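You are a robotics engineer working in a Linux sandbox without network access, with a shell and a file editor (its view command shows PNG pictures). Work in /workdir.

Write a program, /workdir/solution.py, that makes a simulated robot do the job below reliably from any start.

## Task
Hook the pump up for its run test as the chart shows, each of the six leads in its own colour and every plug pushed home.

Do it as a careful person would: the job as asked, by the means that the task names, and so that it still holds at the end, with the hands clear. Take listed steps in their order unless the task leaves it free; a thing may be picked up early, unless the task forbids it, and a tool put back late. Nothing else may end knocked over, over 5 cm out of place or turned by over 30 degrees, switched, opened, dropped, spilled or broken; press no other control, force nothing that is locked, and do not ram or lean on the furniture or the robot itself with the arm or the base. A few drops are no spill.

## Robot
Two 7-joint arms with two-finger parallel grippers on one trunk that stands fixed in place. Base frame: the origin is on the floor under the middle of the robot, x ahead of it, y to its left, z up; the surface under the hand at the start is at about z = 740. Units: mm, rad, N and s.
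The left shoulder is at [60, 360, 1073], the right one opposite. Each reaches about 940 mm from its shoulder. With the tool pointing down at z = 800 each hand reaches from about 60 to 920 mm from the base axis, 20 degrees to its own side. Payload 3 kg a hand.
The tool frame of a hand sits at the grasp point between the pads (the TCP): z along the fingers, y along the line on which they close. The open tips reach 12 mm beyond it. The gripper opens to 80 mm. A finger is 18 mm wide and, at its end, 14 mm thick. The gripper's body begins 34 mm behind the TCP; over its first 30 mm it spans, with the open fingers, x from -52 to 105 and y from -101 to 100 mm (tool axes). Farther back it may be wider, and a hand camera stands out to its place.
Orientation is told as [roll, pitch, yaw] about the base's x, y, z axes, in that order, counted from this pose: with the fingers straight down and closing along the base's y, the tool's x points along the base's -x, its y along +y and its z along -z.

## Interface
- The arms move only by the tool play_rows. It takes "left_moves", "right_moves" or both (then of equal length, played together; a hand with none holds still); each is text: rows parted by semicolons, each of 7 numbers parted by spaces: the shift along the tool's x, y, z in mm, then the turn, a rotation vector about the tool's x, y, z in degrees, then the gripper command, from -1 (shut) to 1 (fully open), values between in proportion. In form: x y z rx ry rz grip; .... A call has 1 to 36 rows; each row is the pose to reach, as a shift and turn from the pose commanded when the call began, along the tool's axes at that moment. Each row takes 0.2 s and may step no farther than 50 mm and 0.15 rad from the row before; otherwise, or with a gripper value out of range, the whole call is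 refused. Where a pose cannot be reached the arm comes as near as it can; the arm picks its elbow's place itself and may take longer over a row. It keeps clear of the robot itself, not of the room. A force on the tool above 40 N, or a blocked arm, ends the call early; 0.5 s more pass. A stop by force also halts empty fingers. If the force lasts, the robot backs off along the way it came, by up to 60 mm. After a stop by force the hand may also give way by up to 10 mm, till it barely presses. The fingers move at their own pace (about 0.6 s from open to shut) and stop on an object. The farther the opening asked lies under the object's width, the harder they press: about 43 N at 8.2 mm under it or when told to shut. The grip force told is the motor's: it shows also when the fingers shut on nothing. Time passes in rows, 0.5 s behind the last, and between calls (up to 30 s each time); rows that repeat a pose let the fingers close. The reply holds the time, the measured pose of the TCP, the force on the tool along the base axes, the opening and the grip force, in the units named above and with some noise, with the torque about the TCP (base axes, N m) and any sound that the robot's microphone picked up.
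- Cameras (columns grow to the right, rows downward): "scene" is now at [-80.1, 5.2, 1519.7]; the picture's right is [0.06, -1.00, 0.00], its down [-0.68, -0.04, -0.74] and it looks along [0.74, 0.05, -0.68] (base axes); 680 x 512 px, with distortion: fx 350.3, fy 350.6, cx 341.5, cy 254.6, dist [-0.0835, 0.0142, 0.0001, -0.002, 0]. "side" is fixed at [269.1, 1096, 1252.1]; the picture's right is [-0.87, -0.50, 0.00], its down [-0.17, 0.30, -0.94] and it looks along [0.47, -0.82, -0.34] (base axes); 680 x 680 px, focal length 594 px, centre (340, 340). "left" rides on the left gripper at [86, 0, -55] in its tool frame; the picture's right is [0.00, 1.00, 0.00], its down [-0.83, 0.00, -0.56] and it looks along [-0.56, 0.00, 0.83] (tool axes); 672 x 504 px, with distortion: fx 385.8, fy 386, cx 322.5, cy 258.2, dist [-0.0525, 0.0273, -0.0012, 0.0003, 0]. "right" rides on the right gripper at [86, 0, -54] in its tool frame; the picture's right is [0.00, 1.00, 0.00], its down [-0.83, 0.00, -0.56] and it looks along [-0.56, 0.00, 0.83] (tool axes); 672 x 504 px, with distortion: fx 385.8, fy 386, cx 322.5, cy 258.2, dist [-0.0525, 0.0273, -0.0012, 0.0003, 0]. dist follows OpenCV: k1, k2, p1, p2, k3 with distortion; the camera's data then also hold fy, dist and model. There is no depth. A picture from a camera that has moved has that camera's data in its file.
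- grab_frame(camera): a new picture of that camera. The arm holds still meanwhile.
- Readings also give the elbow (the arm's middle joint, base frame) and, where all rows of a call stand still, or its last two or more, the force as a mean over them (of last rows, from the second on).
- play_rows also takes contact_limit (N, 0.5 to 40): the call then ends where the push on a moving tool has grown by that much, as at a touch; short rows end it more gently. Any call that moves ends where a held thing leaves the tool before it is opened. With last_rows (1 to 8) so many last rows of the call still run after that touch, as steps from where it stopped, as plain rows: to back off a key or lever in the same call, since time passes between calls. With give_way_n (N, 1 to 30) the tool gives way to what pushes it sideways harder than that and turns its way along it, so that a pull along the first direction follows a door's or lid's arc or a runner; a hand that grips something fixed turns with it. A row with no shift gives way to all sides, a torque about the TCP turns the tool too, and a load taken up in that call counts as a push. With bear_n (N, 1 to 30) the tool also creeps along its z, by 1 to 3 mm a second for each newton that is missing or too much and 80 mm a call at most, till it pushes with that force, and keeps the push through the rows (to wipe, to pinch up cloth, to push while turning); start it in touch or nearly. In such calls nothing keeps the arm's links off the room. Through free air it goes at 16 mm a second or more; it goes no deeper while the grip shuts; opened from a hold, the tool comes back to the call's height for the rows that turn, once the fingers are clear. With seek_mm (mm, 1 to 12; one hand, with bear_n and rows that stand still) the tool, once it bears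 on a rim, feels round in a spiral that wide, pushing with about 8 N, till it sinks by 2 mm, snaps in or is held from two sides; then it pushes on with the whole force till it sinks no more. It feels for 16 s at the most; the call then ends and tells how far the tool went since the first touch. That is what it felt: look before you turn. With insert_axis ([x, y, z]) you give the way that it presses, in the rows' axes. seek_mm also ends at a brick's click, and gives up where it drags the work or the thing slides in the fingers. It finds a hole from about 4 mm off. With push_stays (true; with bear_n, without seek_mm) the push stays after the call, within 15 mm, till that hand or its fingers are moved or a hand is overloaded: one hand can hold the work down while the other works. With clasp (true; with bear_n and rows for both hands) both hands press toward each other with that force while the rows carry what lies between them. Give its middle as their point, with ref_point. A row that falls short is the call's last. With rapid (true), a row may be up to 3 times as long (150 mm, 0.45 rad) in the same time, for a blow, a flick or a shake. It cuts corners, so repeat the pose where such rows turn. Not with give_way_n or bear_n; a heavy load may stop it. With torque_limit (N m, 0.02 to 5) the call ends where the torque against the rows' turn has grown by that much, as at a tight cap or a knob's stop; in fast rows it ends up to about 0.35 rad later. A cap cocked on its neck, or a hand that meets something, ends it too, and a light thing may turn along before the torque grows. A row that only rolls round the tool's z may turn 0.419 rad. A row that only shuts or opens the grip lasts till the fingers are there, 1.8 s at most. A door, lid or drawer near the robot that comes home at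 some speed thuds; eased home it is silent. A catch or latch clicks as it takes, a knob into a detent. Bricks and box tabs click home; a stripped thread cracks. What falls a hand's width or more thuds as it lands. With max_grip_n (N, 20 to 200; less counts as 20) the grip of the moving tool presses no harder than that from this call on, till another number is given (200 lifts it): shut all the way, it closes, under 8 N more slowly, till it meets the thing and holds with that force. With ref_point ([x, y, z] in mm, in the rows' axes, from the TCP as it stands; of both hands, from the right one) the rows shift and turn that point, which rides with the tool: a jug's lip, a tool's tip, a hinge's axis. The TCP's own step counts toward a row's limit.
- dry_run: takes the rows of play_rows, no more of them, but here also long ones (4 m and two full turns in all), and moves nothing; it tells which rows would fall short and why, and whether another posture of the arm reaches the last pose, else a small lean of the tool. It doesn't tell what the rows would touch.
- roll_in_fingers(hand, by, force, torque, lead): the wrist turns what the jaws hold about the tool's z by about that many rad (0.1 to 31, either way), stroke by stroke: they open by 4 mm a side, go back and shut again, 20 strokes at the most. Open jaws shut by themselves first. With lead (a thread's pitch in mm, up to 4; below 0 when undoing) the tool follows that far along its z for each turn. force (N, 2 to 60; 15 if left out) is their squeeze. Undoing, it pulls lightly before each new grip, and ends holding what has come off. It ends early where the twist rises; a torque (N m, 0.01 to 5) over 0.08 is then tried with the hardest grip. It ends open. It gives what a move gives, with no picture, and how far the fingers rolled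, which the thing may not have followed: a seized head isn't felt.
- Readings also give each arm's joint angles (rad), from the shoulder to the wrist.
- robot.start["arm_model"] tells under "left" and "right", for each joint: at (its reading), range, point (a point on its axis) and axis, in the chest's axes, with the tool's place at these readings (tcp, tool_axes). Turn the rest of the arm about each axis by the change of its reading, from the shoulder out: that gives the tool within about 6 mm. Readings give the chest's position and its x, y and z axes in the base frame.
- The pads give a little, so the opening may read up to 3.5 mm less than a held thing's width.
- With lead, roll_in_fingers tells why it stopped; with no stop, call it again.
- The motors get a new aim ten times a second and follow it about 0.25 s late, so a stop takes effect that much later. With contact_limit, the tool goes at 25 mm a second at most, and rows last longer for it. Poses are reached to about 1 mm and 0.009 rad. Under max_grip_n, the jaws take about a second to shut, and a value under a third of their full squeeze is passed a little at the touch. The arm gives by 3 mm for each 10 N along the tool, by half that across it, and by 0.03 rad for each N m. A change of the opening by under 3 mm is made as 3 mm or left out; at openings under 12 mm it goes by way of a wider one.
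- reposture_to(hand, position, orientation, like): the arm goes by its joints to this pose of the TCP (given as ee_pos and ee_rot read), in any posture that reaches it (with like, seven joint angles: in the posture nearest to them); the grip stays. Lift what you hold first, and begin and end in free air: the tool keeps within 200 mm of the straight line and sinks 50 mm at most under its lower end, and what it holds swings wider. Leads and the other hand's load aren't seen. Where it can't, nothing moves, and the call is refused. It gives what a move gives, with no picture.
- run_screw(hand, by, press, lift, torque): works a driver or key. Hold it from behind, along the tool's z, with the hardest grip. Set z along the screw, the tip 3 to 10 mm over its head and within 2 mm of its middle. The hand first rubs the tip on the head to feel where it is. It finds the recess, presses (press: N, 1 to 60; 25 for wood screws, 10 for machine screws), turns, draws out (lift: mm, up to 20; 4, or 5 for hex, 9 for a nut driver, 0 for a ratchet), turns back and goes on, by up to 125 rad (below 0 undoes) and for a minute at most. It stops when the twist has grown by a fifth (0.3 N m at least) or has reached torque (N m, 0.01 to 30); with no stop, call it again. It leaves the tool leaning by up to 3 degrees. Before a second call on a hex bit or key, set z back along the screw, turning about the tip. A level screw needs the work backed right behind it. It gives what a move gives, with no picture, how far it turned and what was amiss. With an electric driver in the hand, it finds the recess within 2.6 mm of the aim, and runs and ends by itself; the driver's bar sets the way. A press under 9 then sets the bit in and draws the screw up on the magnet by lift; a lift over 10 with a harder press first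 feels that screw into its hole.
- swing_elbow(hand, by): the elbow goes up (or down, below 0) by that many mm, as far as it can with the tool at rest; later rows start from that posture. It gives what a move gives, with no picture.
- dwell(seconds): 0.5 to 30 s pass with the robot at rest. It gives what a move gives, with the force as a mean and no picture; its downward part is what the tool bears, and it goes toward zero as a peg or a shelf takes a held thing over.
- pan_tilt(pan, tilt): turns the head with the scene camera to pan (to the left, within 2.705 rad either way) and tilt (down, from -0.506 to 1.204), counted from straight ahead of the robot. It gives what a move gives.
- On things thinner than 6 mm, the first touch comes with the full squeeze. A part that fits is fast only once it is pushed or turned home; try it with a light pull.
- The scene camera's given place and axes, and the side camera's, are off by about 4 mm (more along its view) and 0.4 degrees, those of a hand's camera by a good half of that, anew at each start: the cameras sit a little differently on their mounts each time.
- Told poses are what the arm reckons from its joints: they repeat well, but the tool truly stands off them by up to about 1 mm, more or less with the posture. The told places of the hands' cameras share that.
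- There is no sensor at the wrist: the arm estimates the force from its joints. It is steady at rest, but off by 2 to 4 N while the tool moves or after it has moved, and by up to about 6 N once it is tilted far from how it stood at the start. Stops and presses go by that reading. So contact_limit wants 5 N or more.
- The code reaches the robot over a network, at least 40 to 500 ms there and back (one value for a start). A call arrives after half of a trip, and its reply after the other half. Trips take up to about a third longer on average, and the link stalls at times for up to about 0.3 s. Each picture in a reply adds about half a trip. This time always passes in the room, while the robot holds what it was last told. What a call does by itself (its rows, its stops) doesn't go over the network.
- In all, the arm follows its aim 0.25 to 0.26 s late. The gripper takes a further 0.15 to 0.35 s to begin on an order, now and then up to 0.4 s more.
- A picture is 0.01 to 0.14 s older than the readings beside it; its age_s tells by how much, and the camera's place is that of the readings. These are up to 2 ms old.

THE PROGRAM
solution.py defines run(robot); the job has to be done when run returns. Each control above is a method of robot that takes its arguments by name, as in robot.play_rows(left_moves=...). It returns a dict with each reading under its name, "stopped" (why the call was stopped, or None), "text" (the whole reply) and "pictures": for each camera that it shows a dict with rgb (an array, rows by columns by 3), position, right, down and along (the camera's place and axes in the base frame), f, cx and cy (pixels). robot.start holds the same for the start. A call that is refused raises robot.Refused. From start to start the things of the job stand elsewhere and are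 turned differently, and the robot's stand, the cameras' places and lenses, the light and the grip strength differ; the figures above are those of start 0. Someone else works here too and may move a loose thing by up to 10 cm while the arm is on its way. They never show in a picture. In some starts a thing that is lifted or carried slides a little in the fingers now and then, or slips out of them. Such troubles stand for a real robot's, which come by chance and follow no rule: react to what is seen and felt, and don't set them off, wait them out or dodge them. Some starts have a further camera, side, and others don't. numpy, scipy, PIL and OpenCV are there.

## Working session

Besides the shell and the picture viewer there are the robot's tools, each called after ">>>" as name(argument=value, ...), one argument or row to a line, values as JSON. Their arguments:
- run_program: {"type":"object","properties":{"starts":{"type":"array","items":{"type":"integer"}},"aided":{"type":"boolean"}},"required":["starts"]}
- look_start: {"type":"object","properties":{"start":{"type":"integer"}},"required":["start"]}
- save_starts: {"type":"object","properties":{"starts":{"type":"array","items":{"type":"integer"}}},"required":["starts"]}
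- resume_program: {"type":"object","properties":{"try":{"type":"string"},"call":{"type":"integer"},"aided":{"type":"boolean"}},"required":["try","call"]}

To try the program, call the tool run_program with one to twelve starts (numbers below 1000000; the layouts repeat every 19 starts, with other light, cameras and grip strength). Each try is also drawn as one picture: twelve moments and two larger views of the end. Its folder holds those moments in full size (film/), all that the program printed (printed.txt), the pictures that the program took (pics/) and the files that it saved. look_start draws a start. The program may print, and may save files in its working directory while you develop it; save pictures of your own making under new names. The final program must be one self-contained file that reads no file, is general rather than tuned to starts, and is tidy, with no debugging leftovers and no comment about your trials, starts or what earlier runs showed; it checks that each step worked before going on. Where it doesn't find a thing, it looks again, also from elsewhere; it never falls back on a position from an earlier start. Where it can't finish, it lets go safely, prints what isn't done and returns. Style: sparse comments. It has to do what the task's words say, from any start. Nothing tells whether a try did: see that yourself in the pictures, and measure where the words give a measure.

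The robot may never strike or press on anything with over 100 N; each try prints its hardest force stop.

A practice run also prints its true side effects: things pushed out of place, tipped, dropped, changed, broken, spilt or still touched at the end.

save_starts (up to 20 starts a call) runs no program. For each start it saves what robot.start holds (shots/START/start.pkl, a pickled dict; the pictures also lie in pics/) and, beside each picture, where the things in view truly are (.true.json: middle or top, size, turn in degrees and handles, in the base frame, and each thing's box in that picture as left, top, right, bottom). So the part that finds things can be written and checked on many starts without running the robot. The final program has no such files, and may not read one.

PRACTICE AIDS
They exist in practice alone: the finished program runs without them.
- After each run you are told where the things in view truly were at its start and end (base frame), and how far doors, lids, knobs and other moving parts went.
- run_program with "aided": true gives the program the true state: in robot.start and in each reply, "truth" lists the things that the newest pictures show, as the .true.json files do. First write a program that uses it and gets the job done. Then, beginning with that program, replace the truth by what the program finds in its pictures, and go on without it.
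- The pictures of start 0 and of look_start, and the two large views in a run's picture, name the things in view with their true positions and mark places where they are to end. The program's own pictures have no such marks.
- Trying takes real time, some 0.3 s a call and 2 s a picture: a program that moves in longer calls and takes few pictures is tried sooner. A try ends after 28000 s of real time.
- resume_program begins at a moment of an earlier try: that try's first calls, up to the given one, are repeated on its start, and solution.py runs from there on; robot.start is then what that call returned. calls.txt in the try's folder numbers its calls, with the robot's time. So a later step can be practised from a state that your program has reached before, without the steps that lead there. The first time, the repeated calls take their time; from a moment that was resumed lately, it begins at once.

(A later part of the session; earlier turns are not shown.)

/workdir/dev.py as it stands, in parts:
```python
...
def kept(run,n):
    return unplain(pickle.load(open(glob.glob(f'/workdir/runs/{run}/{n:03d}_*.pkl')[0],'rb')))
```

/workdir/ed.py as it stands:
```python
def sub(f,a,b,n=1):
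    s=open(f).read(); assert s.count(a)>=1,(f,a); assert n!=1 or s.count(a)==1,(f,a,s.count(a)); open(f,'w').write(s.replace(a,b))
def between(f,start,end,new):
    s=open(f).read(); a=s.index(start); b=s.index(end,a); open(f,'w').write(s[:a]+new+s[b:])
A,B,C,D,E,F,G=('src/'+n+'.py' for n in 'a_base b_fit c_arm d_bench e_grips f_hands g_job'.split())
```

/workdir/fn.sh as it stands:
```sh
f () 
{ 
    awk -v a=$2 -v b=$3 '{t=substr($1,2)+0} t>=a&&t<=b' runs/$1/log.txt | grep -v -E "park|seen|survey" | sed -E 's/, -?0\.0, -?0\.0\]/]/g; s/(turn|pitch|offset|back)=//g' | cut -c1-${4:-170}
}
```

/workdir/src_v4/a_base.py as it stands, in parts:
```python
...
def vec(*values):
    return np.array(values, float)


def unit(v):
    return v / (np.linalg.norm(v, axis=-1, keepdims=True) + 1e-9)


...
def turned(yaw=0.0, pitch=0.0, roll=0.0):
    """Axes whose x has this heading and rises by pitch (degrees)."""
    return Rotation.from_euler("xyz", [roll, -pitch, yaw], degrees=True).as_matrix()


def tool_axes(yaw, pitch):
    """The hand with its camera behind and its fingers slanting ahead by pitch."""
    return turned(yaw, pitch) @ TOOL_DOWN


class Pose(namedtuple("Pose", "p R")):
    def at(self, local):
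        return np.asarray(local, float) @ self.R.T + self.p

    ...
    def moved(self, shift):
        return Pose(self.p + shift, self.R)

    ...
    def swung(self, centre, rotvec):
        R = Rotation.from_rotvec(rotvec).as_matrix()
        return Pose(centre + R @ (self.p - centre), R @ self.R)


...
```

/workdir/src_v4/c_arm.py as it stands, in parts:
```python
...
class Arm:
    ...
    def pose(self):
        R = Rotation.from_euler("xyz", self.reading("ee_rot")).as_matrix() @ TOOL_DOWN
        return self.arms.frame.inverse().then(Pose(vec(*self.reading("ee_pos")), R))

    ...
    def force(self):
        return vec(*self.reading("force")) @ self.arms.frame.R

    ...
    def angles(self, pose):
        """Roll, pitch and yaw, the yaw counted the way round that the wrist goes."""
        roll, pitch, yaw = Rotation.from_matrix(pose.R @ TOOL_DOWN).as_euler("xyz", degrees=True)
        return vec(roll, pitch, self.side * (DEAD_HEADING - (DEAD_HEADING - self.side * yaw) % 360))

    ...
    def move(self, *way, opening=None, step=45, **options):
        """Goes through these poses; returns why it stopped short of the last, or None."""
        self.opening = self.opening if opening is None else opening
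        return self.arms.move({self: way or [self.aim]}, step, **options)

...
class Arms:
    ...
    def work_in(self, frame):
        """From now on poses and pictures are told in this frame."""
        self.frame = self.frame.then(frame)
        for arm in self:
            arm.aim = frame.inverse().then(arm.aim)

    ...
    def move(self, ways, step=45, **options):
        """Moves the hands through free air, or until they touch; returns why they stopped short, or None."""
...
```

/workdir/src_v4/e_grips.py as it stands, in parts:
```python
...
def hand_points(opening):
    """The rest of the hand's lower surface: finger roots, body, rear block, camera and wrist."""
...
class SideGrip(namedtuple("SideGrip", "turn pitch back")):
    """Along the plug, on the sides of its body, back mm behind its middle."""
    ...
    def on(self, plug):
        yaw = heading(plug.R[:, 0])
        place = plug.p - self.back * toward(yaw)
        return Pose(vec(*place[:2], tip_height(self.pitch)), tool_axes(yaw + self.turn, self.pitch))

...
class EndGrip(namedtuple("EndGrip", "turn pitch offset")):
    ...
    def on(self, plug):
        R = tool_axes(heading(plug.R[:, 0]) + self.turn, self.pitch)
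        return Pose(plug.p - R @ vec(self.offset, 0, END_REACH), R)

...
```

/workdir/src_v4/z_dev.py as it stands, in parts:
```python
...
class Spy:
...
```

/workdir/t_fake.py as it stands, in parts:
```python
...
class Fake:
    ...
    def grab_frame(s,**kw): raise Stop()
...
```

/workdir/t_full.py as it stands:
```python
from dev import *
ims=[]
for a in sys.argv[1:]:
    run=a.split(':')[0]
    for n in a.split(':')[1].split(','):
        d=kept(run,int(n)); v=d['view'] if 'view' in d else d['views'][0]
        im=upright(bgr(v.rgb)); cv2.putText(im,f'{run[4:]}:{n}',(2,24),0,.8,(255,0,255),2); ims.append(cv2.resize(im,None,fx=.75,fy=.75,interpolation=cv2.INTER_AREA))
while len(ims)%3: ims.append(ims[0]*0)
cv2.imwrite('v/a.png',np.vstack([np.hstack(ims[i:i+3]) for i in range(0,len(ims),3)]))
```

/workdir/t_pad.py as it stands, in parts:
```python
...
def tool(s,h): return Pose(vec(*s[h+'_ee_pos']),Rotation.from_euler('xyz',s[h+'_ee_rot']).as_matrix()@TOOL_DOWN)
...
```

View /workdir/v/a.png

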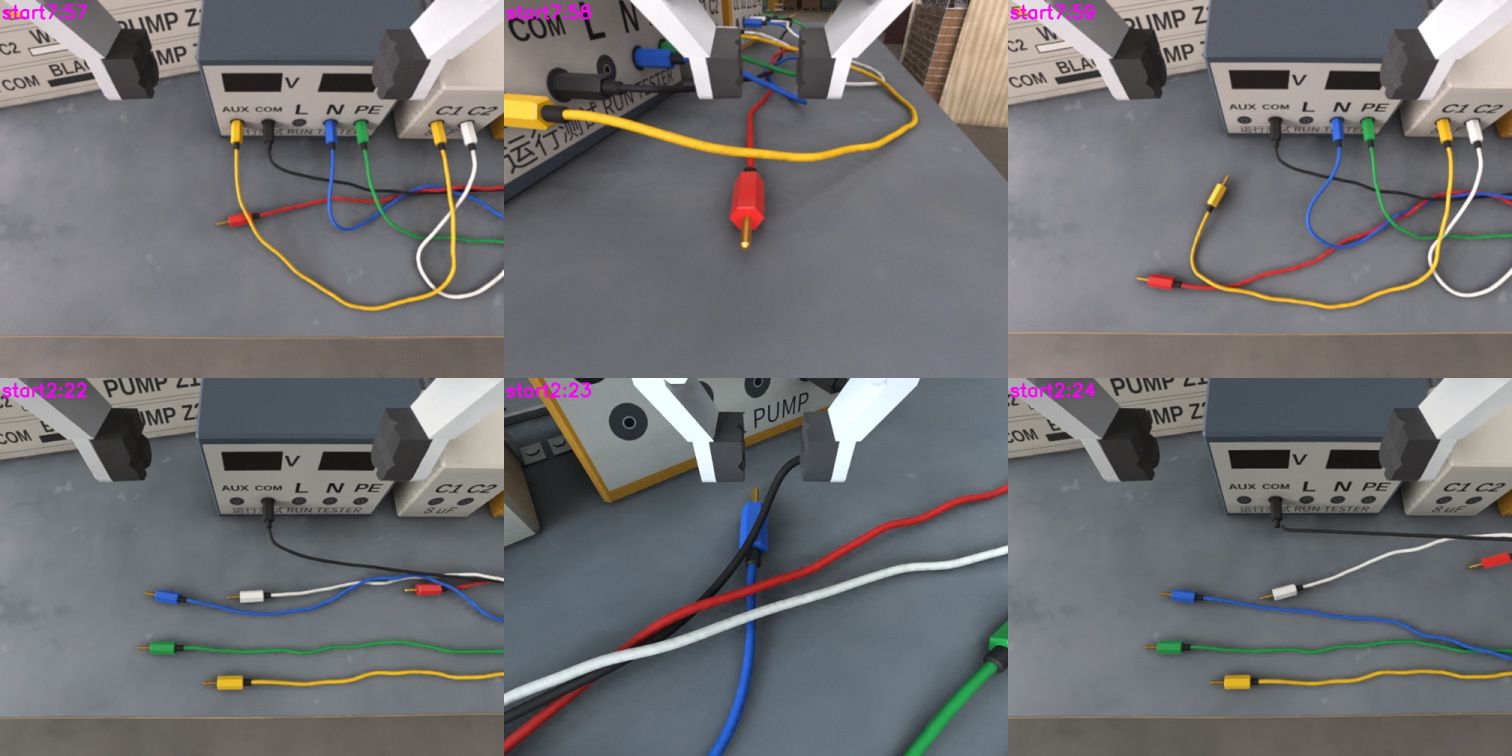

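```bash
cd /workdir && sed -n 189,206p runs/018_start2/calls.txt | cut -c1-150; . ./fn.sh; f 018_start2 267 292 130 | head -24; cat x6.py; cat build.sh; grep -m1 frame runs/018_start2/log.txt
```

```text
189 265.4 s play_rows
190 266.7 s play_rows
191 270.9 s play_rows
192 273.3 s play_rows
193 275.8 s play_rows
194 277.9 s play_rows
195 281.4 s play_rows
196 282.8 s play_rows
197 284.6 s play_rows
198 285.7 s play_rows
199 286.9 s reposture_to
200 288.1 s play_rows
201 288.2 s grab_frame
202 288.5 s grab_frame
203 289.7 s dry_run
204 289.9 s dry_run
205 290.1 s dry_run
206 290.3 s dry_run
[267s c190] took SideGrip(0, 0, 0) rest 0.36 z 0.26 gap 12.60 
[267s c191]    STOP stopped in row 13 (right hand): the force on the tool passed its limit at 57 N (the readings are from after th
[271s c191] SETBACK stopped in row 13 (right hand): the force on the tool passed its limit at 57 N (the readings are from after th
[285s c198]    STOP stopped in row 3 (right hand): the force on the tool passed its limit at 49 N (the readings are from after the
[286s c198] UNTWIST right [-114.9, -190.7, 110.8][127.2, -0.3, 180.0] [-121.5, -235.0, 275.2][180.0, 15.0, 180.0]
[286s c199]    STOP stopped (right hand): the force on the tool passed its limit at 59 N (the readings are from after the stop); t
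[287s c200]    STOP stopped in row 3 (right hand): the force on the tool passed its limit at 50 N (the readings are from after the
[288s c212] RELAY  red right [-66.9, -47.4, 6.0][104.5] to [-149.0, 120.0, 6.0][84.0] EndGrip(-90, 30, 4)


def run(robot):
    robot = Spy(robot)
    arms = Arms(robot); _ARMS.append(arms)
    arms.work_in(Pose(vec(*RIG[:3]), turned(RIG[3])))
    arm = arms.both[1]; arm.opening = 0
    p0 = arm.pose
    def show(tag):
        print(tag, (arm.pose.p - p0.p).round(1), arm.force.round(1), arm.gap, [l for l in arms.readings["text"].split("\n") if l.startswith("heard")], arms.readings["stopped"])
    show("start")
    arms.play({arm: [arm.aim] * 3}, 45); show("still")
    for k in range(PULLS):
        arms.play({arm: [arm.aim.moved((-2.5, 0, 0))]}, 45); show("back")
    if PULLS:
        for k in range(8):
            arms.play({arm: [arm.aim.moved((2, 0, 0))]}, 45); show("forth")
            if arm.force[0] < -34: break
        arm.aim = arm.pose
        arms.play({arm: [arm.aim.moved((-3, 0, 0))]}, 45) if False else None
    arm.set_fingers(SIDE_OPENING); show("open")
    arm.aim = arm.pose
    back_away(arm)
RIG=(782.1,-299.9,740.6,0.3)
PULLS=3
#!/bin/sh
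# build.sh dev [extra.py] | final
cd /workdir
if [ "$1" = final ]; then
  cat src/[a-y]_*.py | grep -v '#dev$' > solution.py
else
  cat src/[a-y]_*.py src/z_dev.py $2 > solution.py
fi
python3 -m py_compile solution.py
[5s c6] frame [784.1, 0.2, 740.3][-0.2, 0.0, -0.0] edge -243.00 1
```

```bash
cd /workdir && cat > x7.py <<'E'


def run(robot):
    robot = Spy(robot)
    arms = Arms(robot); _ARMS.append(arms)
    arms.work_in(Pose(vec(784.1, 0.2, 740.3), turned(-0.2)))
    arm = arms.both[1]; arm.opening = 36
    def show(tag, pic=True):
        print(tag, arm.pose.p.round(), arm.angles(arm.pose).round(), arm.force.round(1), arm.gap, [l for l in arms.readings["text"].split("\n") if l.startswith("heard")], (arms.readings["stopped"] or "")[:80])
        if pic: robot.grab_frame(camera="right")
    show("start")
    p = arm.pose.p + (8, 0, -15); yaw = arm.angles(arm.pose)[2]
    arm.move(Pose(p, tool_axes(yaw, 0))); show("slack")
    for y in (yaw + 55, yaw + 110, yaw):
        arm.move(Pose(p, tool_axes(y, 0)), contact_limit=15); show(f"yaw {y}")
    arm.move(arm.aim.moved((-30, 0, 140)), contact_limit=14); show("rise")
E
./build.sh dev x7.py
```

```text
(no output)
```

>>> resume_program(
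  try="018_start2",
  call=198,
)

```text
start 2: the program ran to its end; ended at 298 s after 12 calls; force stops 2, the hardest at 57 N; side effects: hu red lead is still touched; hu black lead is still touched; picture: runs/019_start2/film.png
truly, at the start (base frame, mm): red test lead middle [724.0, -25.0, 743.0]; red test plug middle [695.0, 251.0, 746.0], turned 1.0 degrees; red test plug middle [751.0, -302.0, 746.0], turned -174.0 degrees; blue test lead middle [695.0, -59.0, 745.0]; blue test plug middle [770.0, 208.0, 746.0], turned -24.0 degrees; blue test plug middle [675.0, -337.0, 746.0], turned -177.0 degrees; green test lead middle [612.0, 73.0, 743.0]; green test plug middle [615.0, 353.0, 746.0], turned -1.0 degrees; green test plug middle [609.0, -206.0, 746.0], turned 179.0 degrees; yellow test lead middle [581.0, -5.0, 743.0]; yellow test plug middle [578.0, 275.0, 746.0], turned 1.0 degrees; yellow test plug middle [585.0, -284.0, 746.0], turned -179.0 degrees; white test lead middle [738.0, 119.0, 743.0]; white test plug middle [717.0, 398.0, 746.0], turned 4.0 degrees; white test plug middle [758.0, -159.0, 746.0], turned -176.0 degrees; black test lead middle [662.0, -74.0, 744.0]
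truly, at the end (base frame, mm): red test lead middle [655.0, -260.0, 786.0]; red test plug middle [717.0, -38.0, 752.0], turned -139.0 degrees; red test plug middle [652.0, -512.0, 746.0], turned -173.0 degrees; blue test lead middle [634.0, 68.0, 744.0]; blue test plug middle [675.0, 342.0, 746.0], turned -6.0 degrees; blue test plug middle [667.0, -182.0, 746.0], turned -137.0 degrees; green test lead middle [612.0, 73.0, 743.0]; green test plug middle [615.0, 353.0, 746.0], turned -1.0 degrees; green test plug middle [609.0, -206.0, 746.0], turned 179.0 degrees; yellow test lead middle [581.0, -5.0, 743.0]; yellow test plug middle [578.0, 275.0, 746.0], turned 1.0 degrees; yellow test plug middle [585.0, -284.0, 746.0], turned -179.0 degrees; white test lead middle [688.0, -26.0, 777.0]; white test plug middle [675.0, 226.0, 746.0], turned 21.0 degrees; white test plug middle [623.0, -279.0, 746.0], turned 163.0 degrees; black test lead middle [712.0, -20.0, 810.0]
start [-115. -191.  111.] [  0.  -0. -53.] [  8.9  -4.7 -10.1] 65.5 [] stopped in row 3 (right hand): the force on the tool passed its limit at 49 N (t
slack [-108. -191.   96.] [  0.   0. -53.] [-0.4  5.3 -1.2] 36.4 [] 
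yaw 2.2014039503988556 [-101. -192.   93.] [-0. -0. -0.] [ 8.5  4.2 -5.5] 36.4 [] stopped in row 7 (right hand): the force on the tool changed by as much as was a
yaw 57.201403950398856 [ -98. -186.   92.] [-0. -1. 25.] [13.7  7.3 -7.2] 36.0 [] stopped in row 6 (right hand): the force on the tool changed by as much as was a
yaw -52.798596049601144 [-110. -192.   97.] [ -1.   0. -52.] [ 1.3  2.1 -2.2] 36.4 [] 
rise [-111. -193.  103.] [ -1.   0. -52.] [ 7.3  2.7 -6.9] 37.1 [] stopped in row 1 (right hand): the force on the tool changed by as much as was a
```

```bash
cd /workdir && ls runs/019_start2/pics | tail -12; cat mont.py; python -c "
import cv2,glob,numpy as np
f=sorted(glob.glob('runs/019_start2/pics/*right.png'))[-6:]
ims=[cv2.resize(cv2.imread(x)[::-1,::-1],None,fx=.8,fy=.8) for x in f]
cv2.imwrite('v/a.png',np.vstack([np.hstack(ims[:3]),np.hstack(ims[3:])]))"
```

```text
235_right.json
235_right.png
238_right.json
238_right.png
240_right.json
240_right.png
242_right.json
242_right.png
244_right.json
244_right.png
246_right.json
246_right.png
import sys,cv2,numpy as np
def mont(files,out,cols=3,scale=1.0,labels=None):
    ims=[cv2.imread(f) if isinstance(f,str) else f for f in files]
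    h=max(i.shape[0] for i in ims);w=max(i.shape[1] for i in ims)
    rows=(len(ims)+cols-1)//cols
    M=np.zeros((rows*h,cols*w,3),np.uint8)
    for k,i in enumerate(ims):
        i=i.copy()
        if labels: cv2.putText(i,str(labels[k]),(5,20),0,0.7,(0,255,255),2)
        M[k//cols*h:k//cols*h+i.shape[0],k%cols*w:k%cols*w+i.shape[1]]=i
    if scale!=1: M=cv2.resize(M,None,fx=scale,fy=scale,interpolation=cv2.INTER_AREA if scale<1 else cv2.INTER_CUBIC)
    cv2.imwrite(out,M)
```

View /workdir/v/a.png

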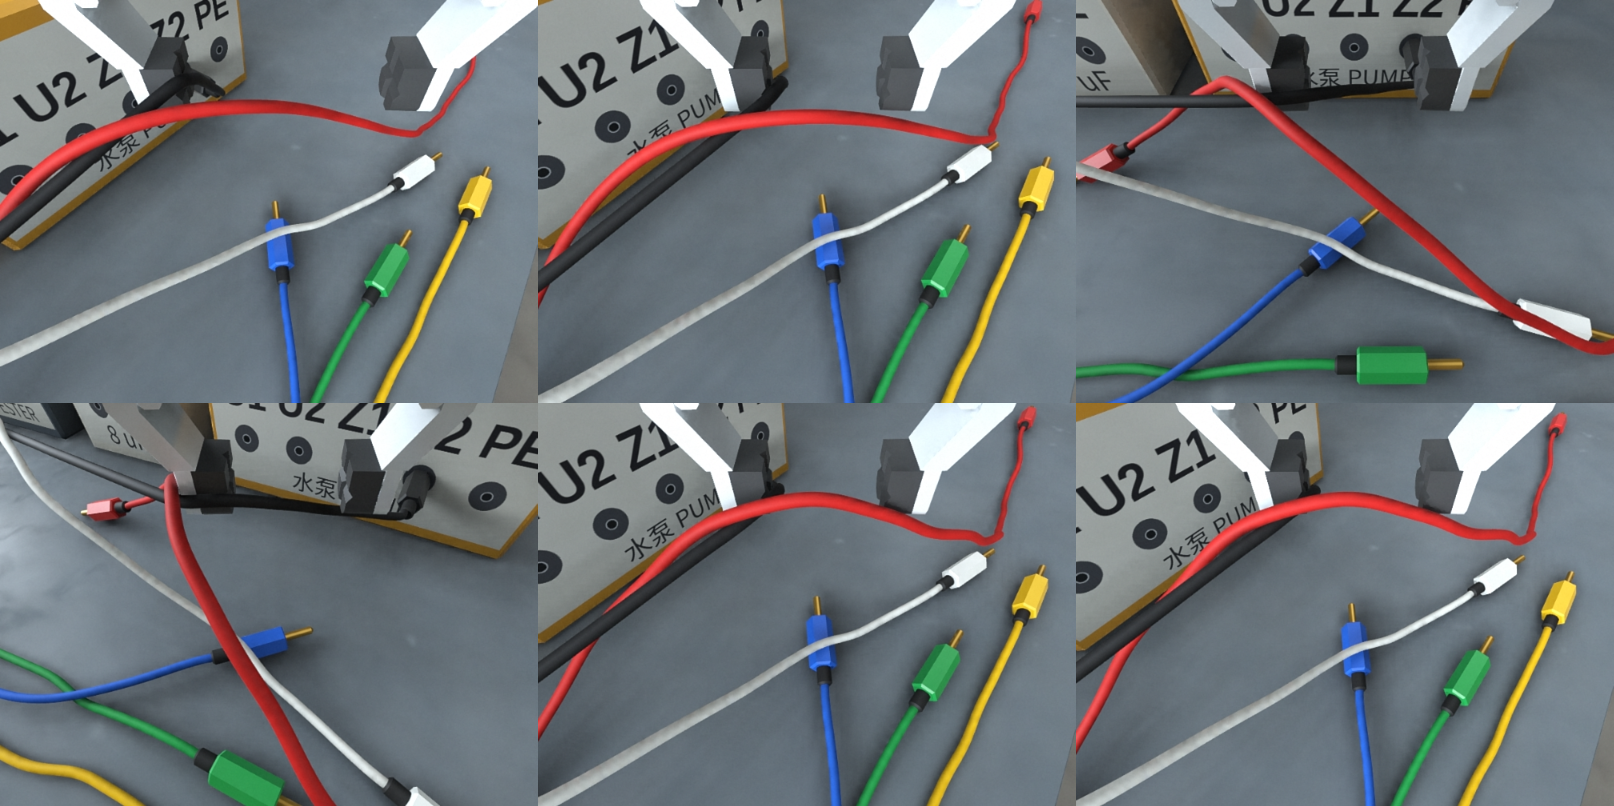

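```bash
cd /workdir && python - <<'E'
from ed import *
between('x7.py','    p = arm.pose.p + (8','    arm.move(arm.aim.moved((-30, 0, 140))','''    arm.opening = 50
    pose = arm.pose.moved((10, 0, -15))
    arm.move(pose); show("slack")
    turn = Rotation.align_vectors([unit(vec(1.4, 0, -1))], [pose.R[:, 2]])[0].as_rotvec()
    pose = pose.swung(pose.p, turn)
    arm.move(pose, contact_limit=20); show("tilt")
    arm.move(pose.moved((-20, 0, 30)), contact_limit=14); show("draw")
    arm.move(pose.moved((-60, 0, 100)), contact_limit=14); show("draw")
''')
E
./build.sh dev x7.py
```

```text
(no output)
```

>>> resume_program(
  try="018_start2",
  call=198,
)

```text
start 2: the program ran to its end; ended at 306 s after 12 calls; force stops 1, the hardest at 49 N; side effects: none; picture: runs/020_start2/film.png
truly, at the start (base frame, mm): red test lead middle [724.0, -25.0, 743.0]; red test plug middle [695.0, 251.0, 746.0], turned 1.0 degrees; red test plug middle [751.0, -302.0, 746.0], turned -174.0 degrees; blue test lead middle [695.0, -59.0, 745.0]; blue test plug middle [770.0, 208.0, 746.0], turned -24.0 degrees; blue test plug middle [675.0, -337.0, 746.0], turned -177.0 degrees; green test lead middle [612.0, 73.0, 743.0]; green test plug middle [615.0, 353.0, 746.0], turned -1.0 degrees; green test plug middle [609.0, -206.0, 746.0], turned 179.0 degrees; yellow test lead middle [581.0, -5.0, 743.0]; yellow test plug middle [578.0, 275.0, 746.0], turned 1.0 degrees; yellow test plug middle [585.0, -284.0, 746.0], turned -179.0 degrees; white test lead middle [738.0, 119.0, 743.0]; white test plug middle [717.0, 398.0, 746.0], turned 4.0 degrees; white test plug middle [758.0, -159.0, 746.0], turned -176.0 degrees; black test lead middle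 [662.0, -74.0, 744.0]
truly, at the end (base frame, mm): red test lead middle [660.0, -260.0, 758.0]; red test plug middle [723.0, -36.0, 746.0], turned -154.0 degrees; red test plug middle [652.0, -512.0, 746.0], turned -173.0 degrees; blue test lead middle [634.0, 68.0, 744.0]; blue test plug middle [675.0, 342.0, 746.0], turned -6.0 degrees; blue test plug middle [667.0, -182.0, 746.0], turned -137.0 degrees; green test lead middle [612.0, 73.0, 743.0]; green test plug middle [615.0, 353.0, 746.0], turned -1.0 degrees; green test plug middle [609.0, -206.0, 746.0], turned 179.0 degrees; yellow test lead middle [581.0, -5.0, 743.0]; yellow test plug middle [578.0, 275.0, 746.0], turned 1.0 degrees; yellow test plug middle [585.0, -284.0, 746.0], turned -179.0 degrees; white test lead middle [709.0, -24.0, 749.0]; white test plug middle [673.0, 226.0, 746.0], turned 29.0 degrees; white test plug middle [623.0, -279.0, 746.0], turned 165.0 degrees; black test lead middle [711.0, -6.0, 757.0]
start [-115. -191.  111.] [  0.  -0. -53.] [  8.9  -4.7 -10.1] 65.5 [] stopped in row 3 (right hand): the force on the tool passed its limit at 49 N (t
slack [-105. -190.   97.] [  0.  -0. -53.] [-1.5  1.1  1.2] 49.7 [] 
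tilt [-105. -191.   96.] [ 48. -29. -66.] [-1.9  0.6 -0.7] 49.7 [] 
draw [-125. -191.  126.] [ 48. -29. -66.] [-1.2  1.5 -1. ] 49.7 [] 
draw [-165. -190.  195.] [ 48. -29. -66.] [-1.4 -0.1  0.9] 49.7 [] 
rise [-195. -190.  336.] [ 48. -29. -66.] [-0.8  0.5 -0.8] 49.7 []
```

```bash
cd /workdir && cat > t_six.py <<'E'
import cv2,glob,numpy as np,sys
f=sorted(glob.glob(f'runs/{sys.argv[1]}/pics/*{sys.argv[2]}.png'))[-6:]
ims=[cv2.resize(cv2.imread(x)[::-1,::-1],None,fx=.7,fy=.7) for x in f]
cv2.imwrite('v/a.png',np.vstack([np.hstack(ims[:3]),np.hstack(ims[3:])]))
E
python t_six.py 020_start2 right
```

```text
(no output)
```

View /workdir/v/a.png

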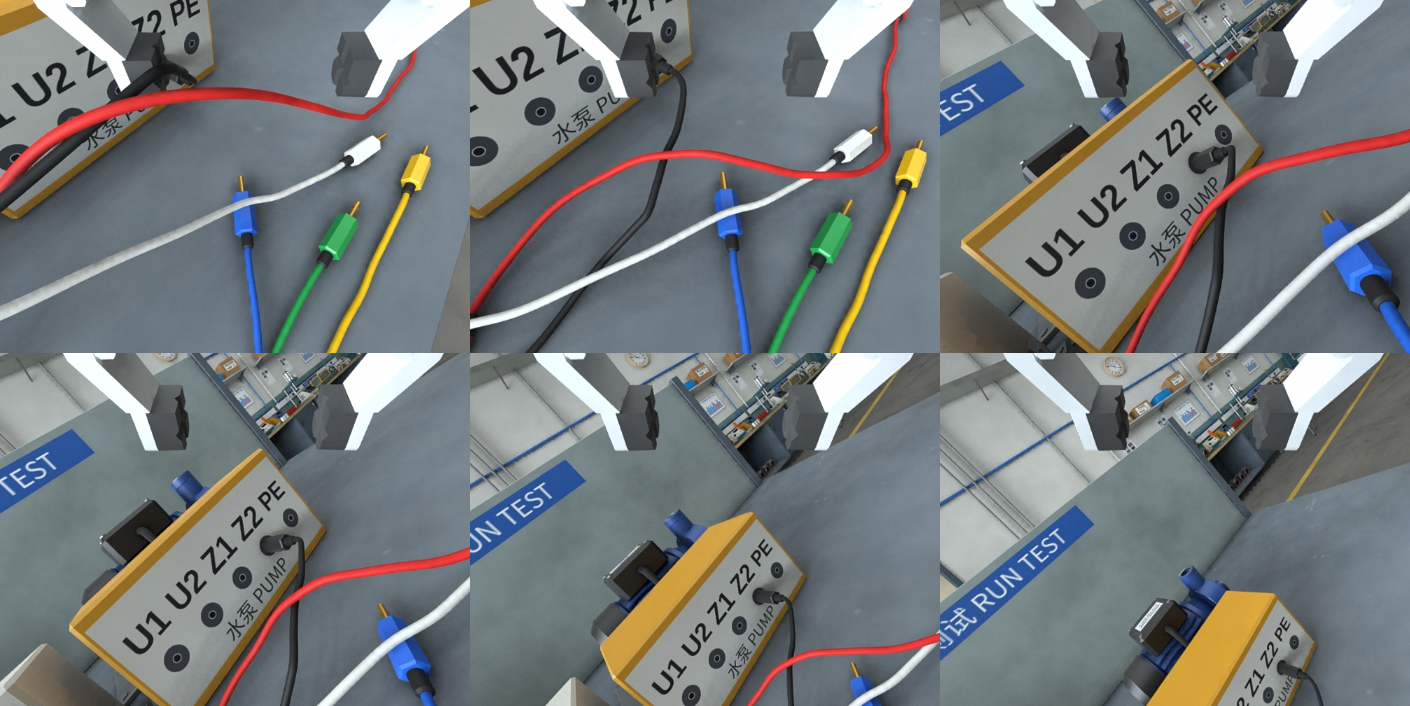

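```bash
cd /workdir; grep -B7 -A3 "passed its limit" runs/018_start8/log.txt | grep -v -E "park|dry" | cut -c1-175; echo; grep -B6 -A2 "passed its limit" runs/018_start4/log.txt | grep -v -E "park|dry" | cut -c1-175
```

```text
[379s c280] DONE tester N True
[382s c283] survey 36 8 loose 4 in
[382s c287] PLUG IN blue pump U2 left [-118.5, -144.6, 6.0][-120.1, 0.0, -0.0] SideGrip(turn=0, pitch=29, back=8) crowded
[391s c291] close 37 [-116.4, -144.9, 7.1][-120.1, -0.6, 0.7] 1.00 [-0.8, 1.9, 1.1]
[391s c292]    STOP stopped in row 4 (left hand): the force on the tool passed its limit at 54 N (the readings are from after the stop); the commanded pose is now the measured
[393s c292] SETBACK stopped in row 4 (left hand): the force on the tool passed its limit at 54 N (the readings are from after the stop); the commanded pose is now the measured
[402s c297] survey 38 8 loose 4 in

[240s c165] mouth [-0.0, 1.4, -0.0] 1.00 F [-0.1, 0.3, 2.1]
[240s c165] held 18 [-92.5, 37.5, 55.3][-0.4, -0.6, -0.6] 0.64 gap 12.20 
[244s c168] held 19 [-38.0, -18.1, 41.9][-0.2, -0.1, -0.8] 0.79 gap 12.30 
[245s c169] tip [-2.7, 0.6, -0.1] allowed 21.55 pitch 29.39
[246s c170] push 10.50 9 -> 2.33 F -1.00 snap False
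[249s c171] bear 9 {} -> 5.31 F 10.30 [-10.6, 1.6, 3.3] snap False
[249s c172]    STOP stopped in row 8 (left hand): the force on the tool passed its limit at 42 N (the readings are from after the stop); the commanded pose is now the measured
[251s c172] push 20.50 30 -> 8.14 F 4.99 snap False
[254s c173] bear 14 {'give_way_n': 2} -> 8.20 F 10.00 [-10.3, 1.2, 1.1] snap False
--
[813s c571] LIFT yellow left pinch [-111.9, -12.7, 14.3][83.8, -20.0, 180.0] 438 of 519 + 0.00 to [-192.0, 564.0, 6.0][84.0, -0.0, 0.0] via [-111.9, -12.7, 54.3][83.8, -20.0, 
[819s c574] cord 71 0.95 10
[819s c575]    STOP stopped in row 5 (left hand): the force on the tool passed its limit at 41 N (the readings are from after the stop); the commanded pose is now the measured
[821s c575] SETBACK stopped in row 5 (left hand): the force on the tool passed its limit at 41 N (the readings are from after the stop); the commanded pose is now the measured
[831s c582] survey 72 2 loose 9 in
--
[831s c589] RELAY  yellow right [-146.4, -57.2, 6.0][-130.5, -0.0, 0.0] to [-192.0, 12.0, 6.0][-84.0, -0.0, 0.0] SideGrip(turn=180, pitch=22, back=7)
[838s c592] close 73 [-148.1, -57.0, 7.6][-130.2, -2.8, 2.0] 0.69 [1.0, -1.4, 1.6]
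[845s c596] took SideGrip(turn=180, pitch=22, back=7) rest 5.12 z 4.92 gap 12.40 
[848s c598]    STOP stopped in row 1 (right hand): the force on the tool passed its limit at 40 N (the readings are from after the stop); the commanded pose is now the measure
[849s c598] SETBACK stopped in row 1 (right hand): the force on the tool passed its limit at 40 N (the readings are from after the stop); the commanded pose is now the measure
[852s c600]    STOP stopped in row 8 (right hand): the force on the tool passed its limit at 40 N (the readings are from after the stop); the commanded pose is now the measure
[867s c606] survey 74 3 loose 9 in
[867s c607] PLUG IN yellow capacitor C1 left [-173.1, -7.6, 6.0][-75.5, 0.0, 0.0] SideGrip(turn=0, pitch=26, back=8) 
--
[885s c617] held 76 [-93.0, -36.7, 53.0][3.6, -1.1, -0.6] 0.67 gap 11.80 
[888s c620] held 77 [-38.3, 20.7, 43.0][1.0, 0.3, -3.7] 0.72 gap 11.90 
[889s c621] tip [-2.3, 0.6, 0.5] allowed 21.59 pitch 27.39
[891s c622] push 10.50 9 -> 7.95 F 7.10 snap False
[893s c623] push 20.50 30 -> 13.26 F 20.59 snap True
[897s c626] DONE capacitor C1 True
[897s c627]    STOP stopped in row 5 (left hand): the force on the tool passed its limit at 57 N (the readings are from after the stop); the commanded pose is now the measured
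[898s c627] UNTWIST left [-83.6, 58.7, 183.8][175.2, -13.9, 178.7] [-121.5, 235.0, 275.2][180.0, 15.0, 180.0]
[898s c628]    STOP stopped (left hand): the force on the tool passed its limit at 62 N (the readings are from after the stop); the commanded pose is now the measured one
[899s c628] UNTWIST right [-247.3, -373.0, 321.3][179.9, 5.7, 179.9] [-121.5, -235.0, 275.2][180.0, 15.0, 180.0]
[901s c630]    STOP stopped in row 2 (left hand): the force on the tool passed its limit at 49 N (the readings are from after the stop); the commanded pose is now the measured
[902s c632] survey 78 2 loose 10 in
[902s c637] RELAY  red right [-90.0, 24.0, 6.0][-150.0, -0.0, 0.0] to [-192.0, -132.0, 6.0][-84.0, -0.0, 0.0] SideGrip(turn=180, pitch=22, back=-13)
[902s c638]    STOP stopped in row 2 (left hand): the force on the tool passed its limit at 50 N (the readings are from after the stop); the commanded pose is now the measured
[904s c638] SETBACK stopped in row 2 (left hand): the force on the tool passed its limit at 50 N (the readings are from after the stop); the commanded pose is now the measured
[904s c639]    STOP stopped in row 3 (left hand): the force on the tool passed its limit at 49 N (the readings are from after the stop); the commanded pose is now the measured
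[905s c639] UNTWIST left [-114.7, 56.3, 183.8][173.9, -7.1, 177.7] [-121.5, 235.0, 275.2][180.0, 15.0, 180.0]
[905s c640]    STOP stopped (left hand): the force on the tool passed its limit at 49 N (the readings are from after the stop); the commanded pose is now the measured one
[906s c640] UNTWIST right [-299.0, -428.9, 340.3][179.9, 1.5, 179.5] [-121.5, -235.0, 275.2][180.0, 15.0, 180.0]
[907s c642]    STOP stopped in row 2 (left hand): the force on the tool passed its limit at 50 N (the readings are from after the stop); the commanded pose is now the measured
[908s c644] survey 79 2 loose 10 in
--
[1081s c769] RELAY  red left [-108.8, 62.6, 6.0][167.9, -0.0, 0.0] to [-168.0, 264.0, 6.0][84.0, -0.0, 0.0] SideGrip(turn=180, pitch=0, back=0)
[1089s c773] close 94 [-102.7, 66.5, 6.0][173.8, -2.7, -7.3] 0.63 [-5.2, -5.1, 0.0]
[1095s c777] took SideGrip(turn=180, pitch=0, back=0) rest 5.95 z 5.75 gap 11.80 above
[1095s c778]    STOP stopped in row 14 (left hand): the force on the tool passed its limit at 68 N (the readings are from after the stop); the commanded pose is now the measur
[1100s c778] SETBACK stopped in row 14 (left hand): the force on the tool passed its limit at 68 N (the readings are from after the stop); the commanded pose is now the measur
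[1111s c783]    STOP stopped in row 5 (left hand): the force on the tool passed its limit at 54 N (the readings are from after the stop); the commanded pose is now the measure
[1112s c783] UNTWIST left [-126.6, 155.2, 179.7][140.5, -1.0, 177.2] [-121.5, 235.0, 275.2][180.0, 15.0, 180.0]
[1112s c784]    STOP stopped (left hand): the force on the tool passed its limit at 49 N (the readings are from after the stop); the commanded pose is now the measured one
[1113s c784] UNTWIST right [-245.2, -370.1, 320.7][180.0, 5.8, -179.9] [-121.5, -235.0, 275.2][180.0, 15.0, 180.0]
[1115s c786]    STOP stopped in row 3 (left hand): the force on the tool passed its limit at 58 N (the readings are from after the stop); the commanded pose is now the measure
[1116s c788] survey 95 1 loose 11 in
```

```bash
cd /workdir && python - <<'E'
from t_fake import *
d=kept('018_start8',37); pose=d['pose']; g=SideGrip(0,29,8); tool=g.on(pose)
P=tool.at(hand_points(20)); k=np.argsort(-P[:,0])[:8]; print(P[k].round())
low=P[P[:,2]<110]; print(low[np.argsort(-low[:,0])[:5]].round())
print(kept('018_start8',36)['plugged'])
E
python t_full.py 018_start8:36,37 018_start4:73; sed -n 292p runs/018_start8/calls.txt; ls runs/018_start8 | grep -v pkl
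```

```text
[[  9. -32. 228.]
 [  8. -46. 235.]
 [  6. -18. 222.]
 [  5. -80. 126.]
 [  4. -99. 135.]
 [  3. -59. 242.]
 [  2. -60. 117.]
 [ -0.  -5. 217.]]
[[  -1. -147.   62.]
 [  -3.  -94.   95.]
 [  -5. -114.  105.]
 [  -7. -144.   62.]
 [  -7.  -75.   87.]]
{'pump Z2': True, 'tester COM': True, 'tester PE': True, 'tester N': True}
292 393.1 s play_rows
calls.txt
film
film.png
log.txt
pics
printed.txt
solution.py
```

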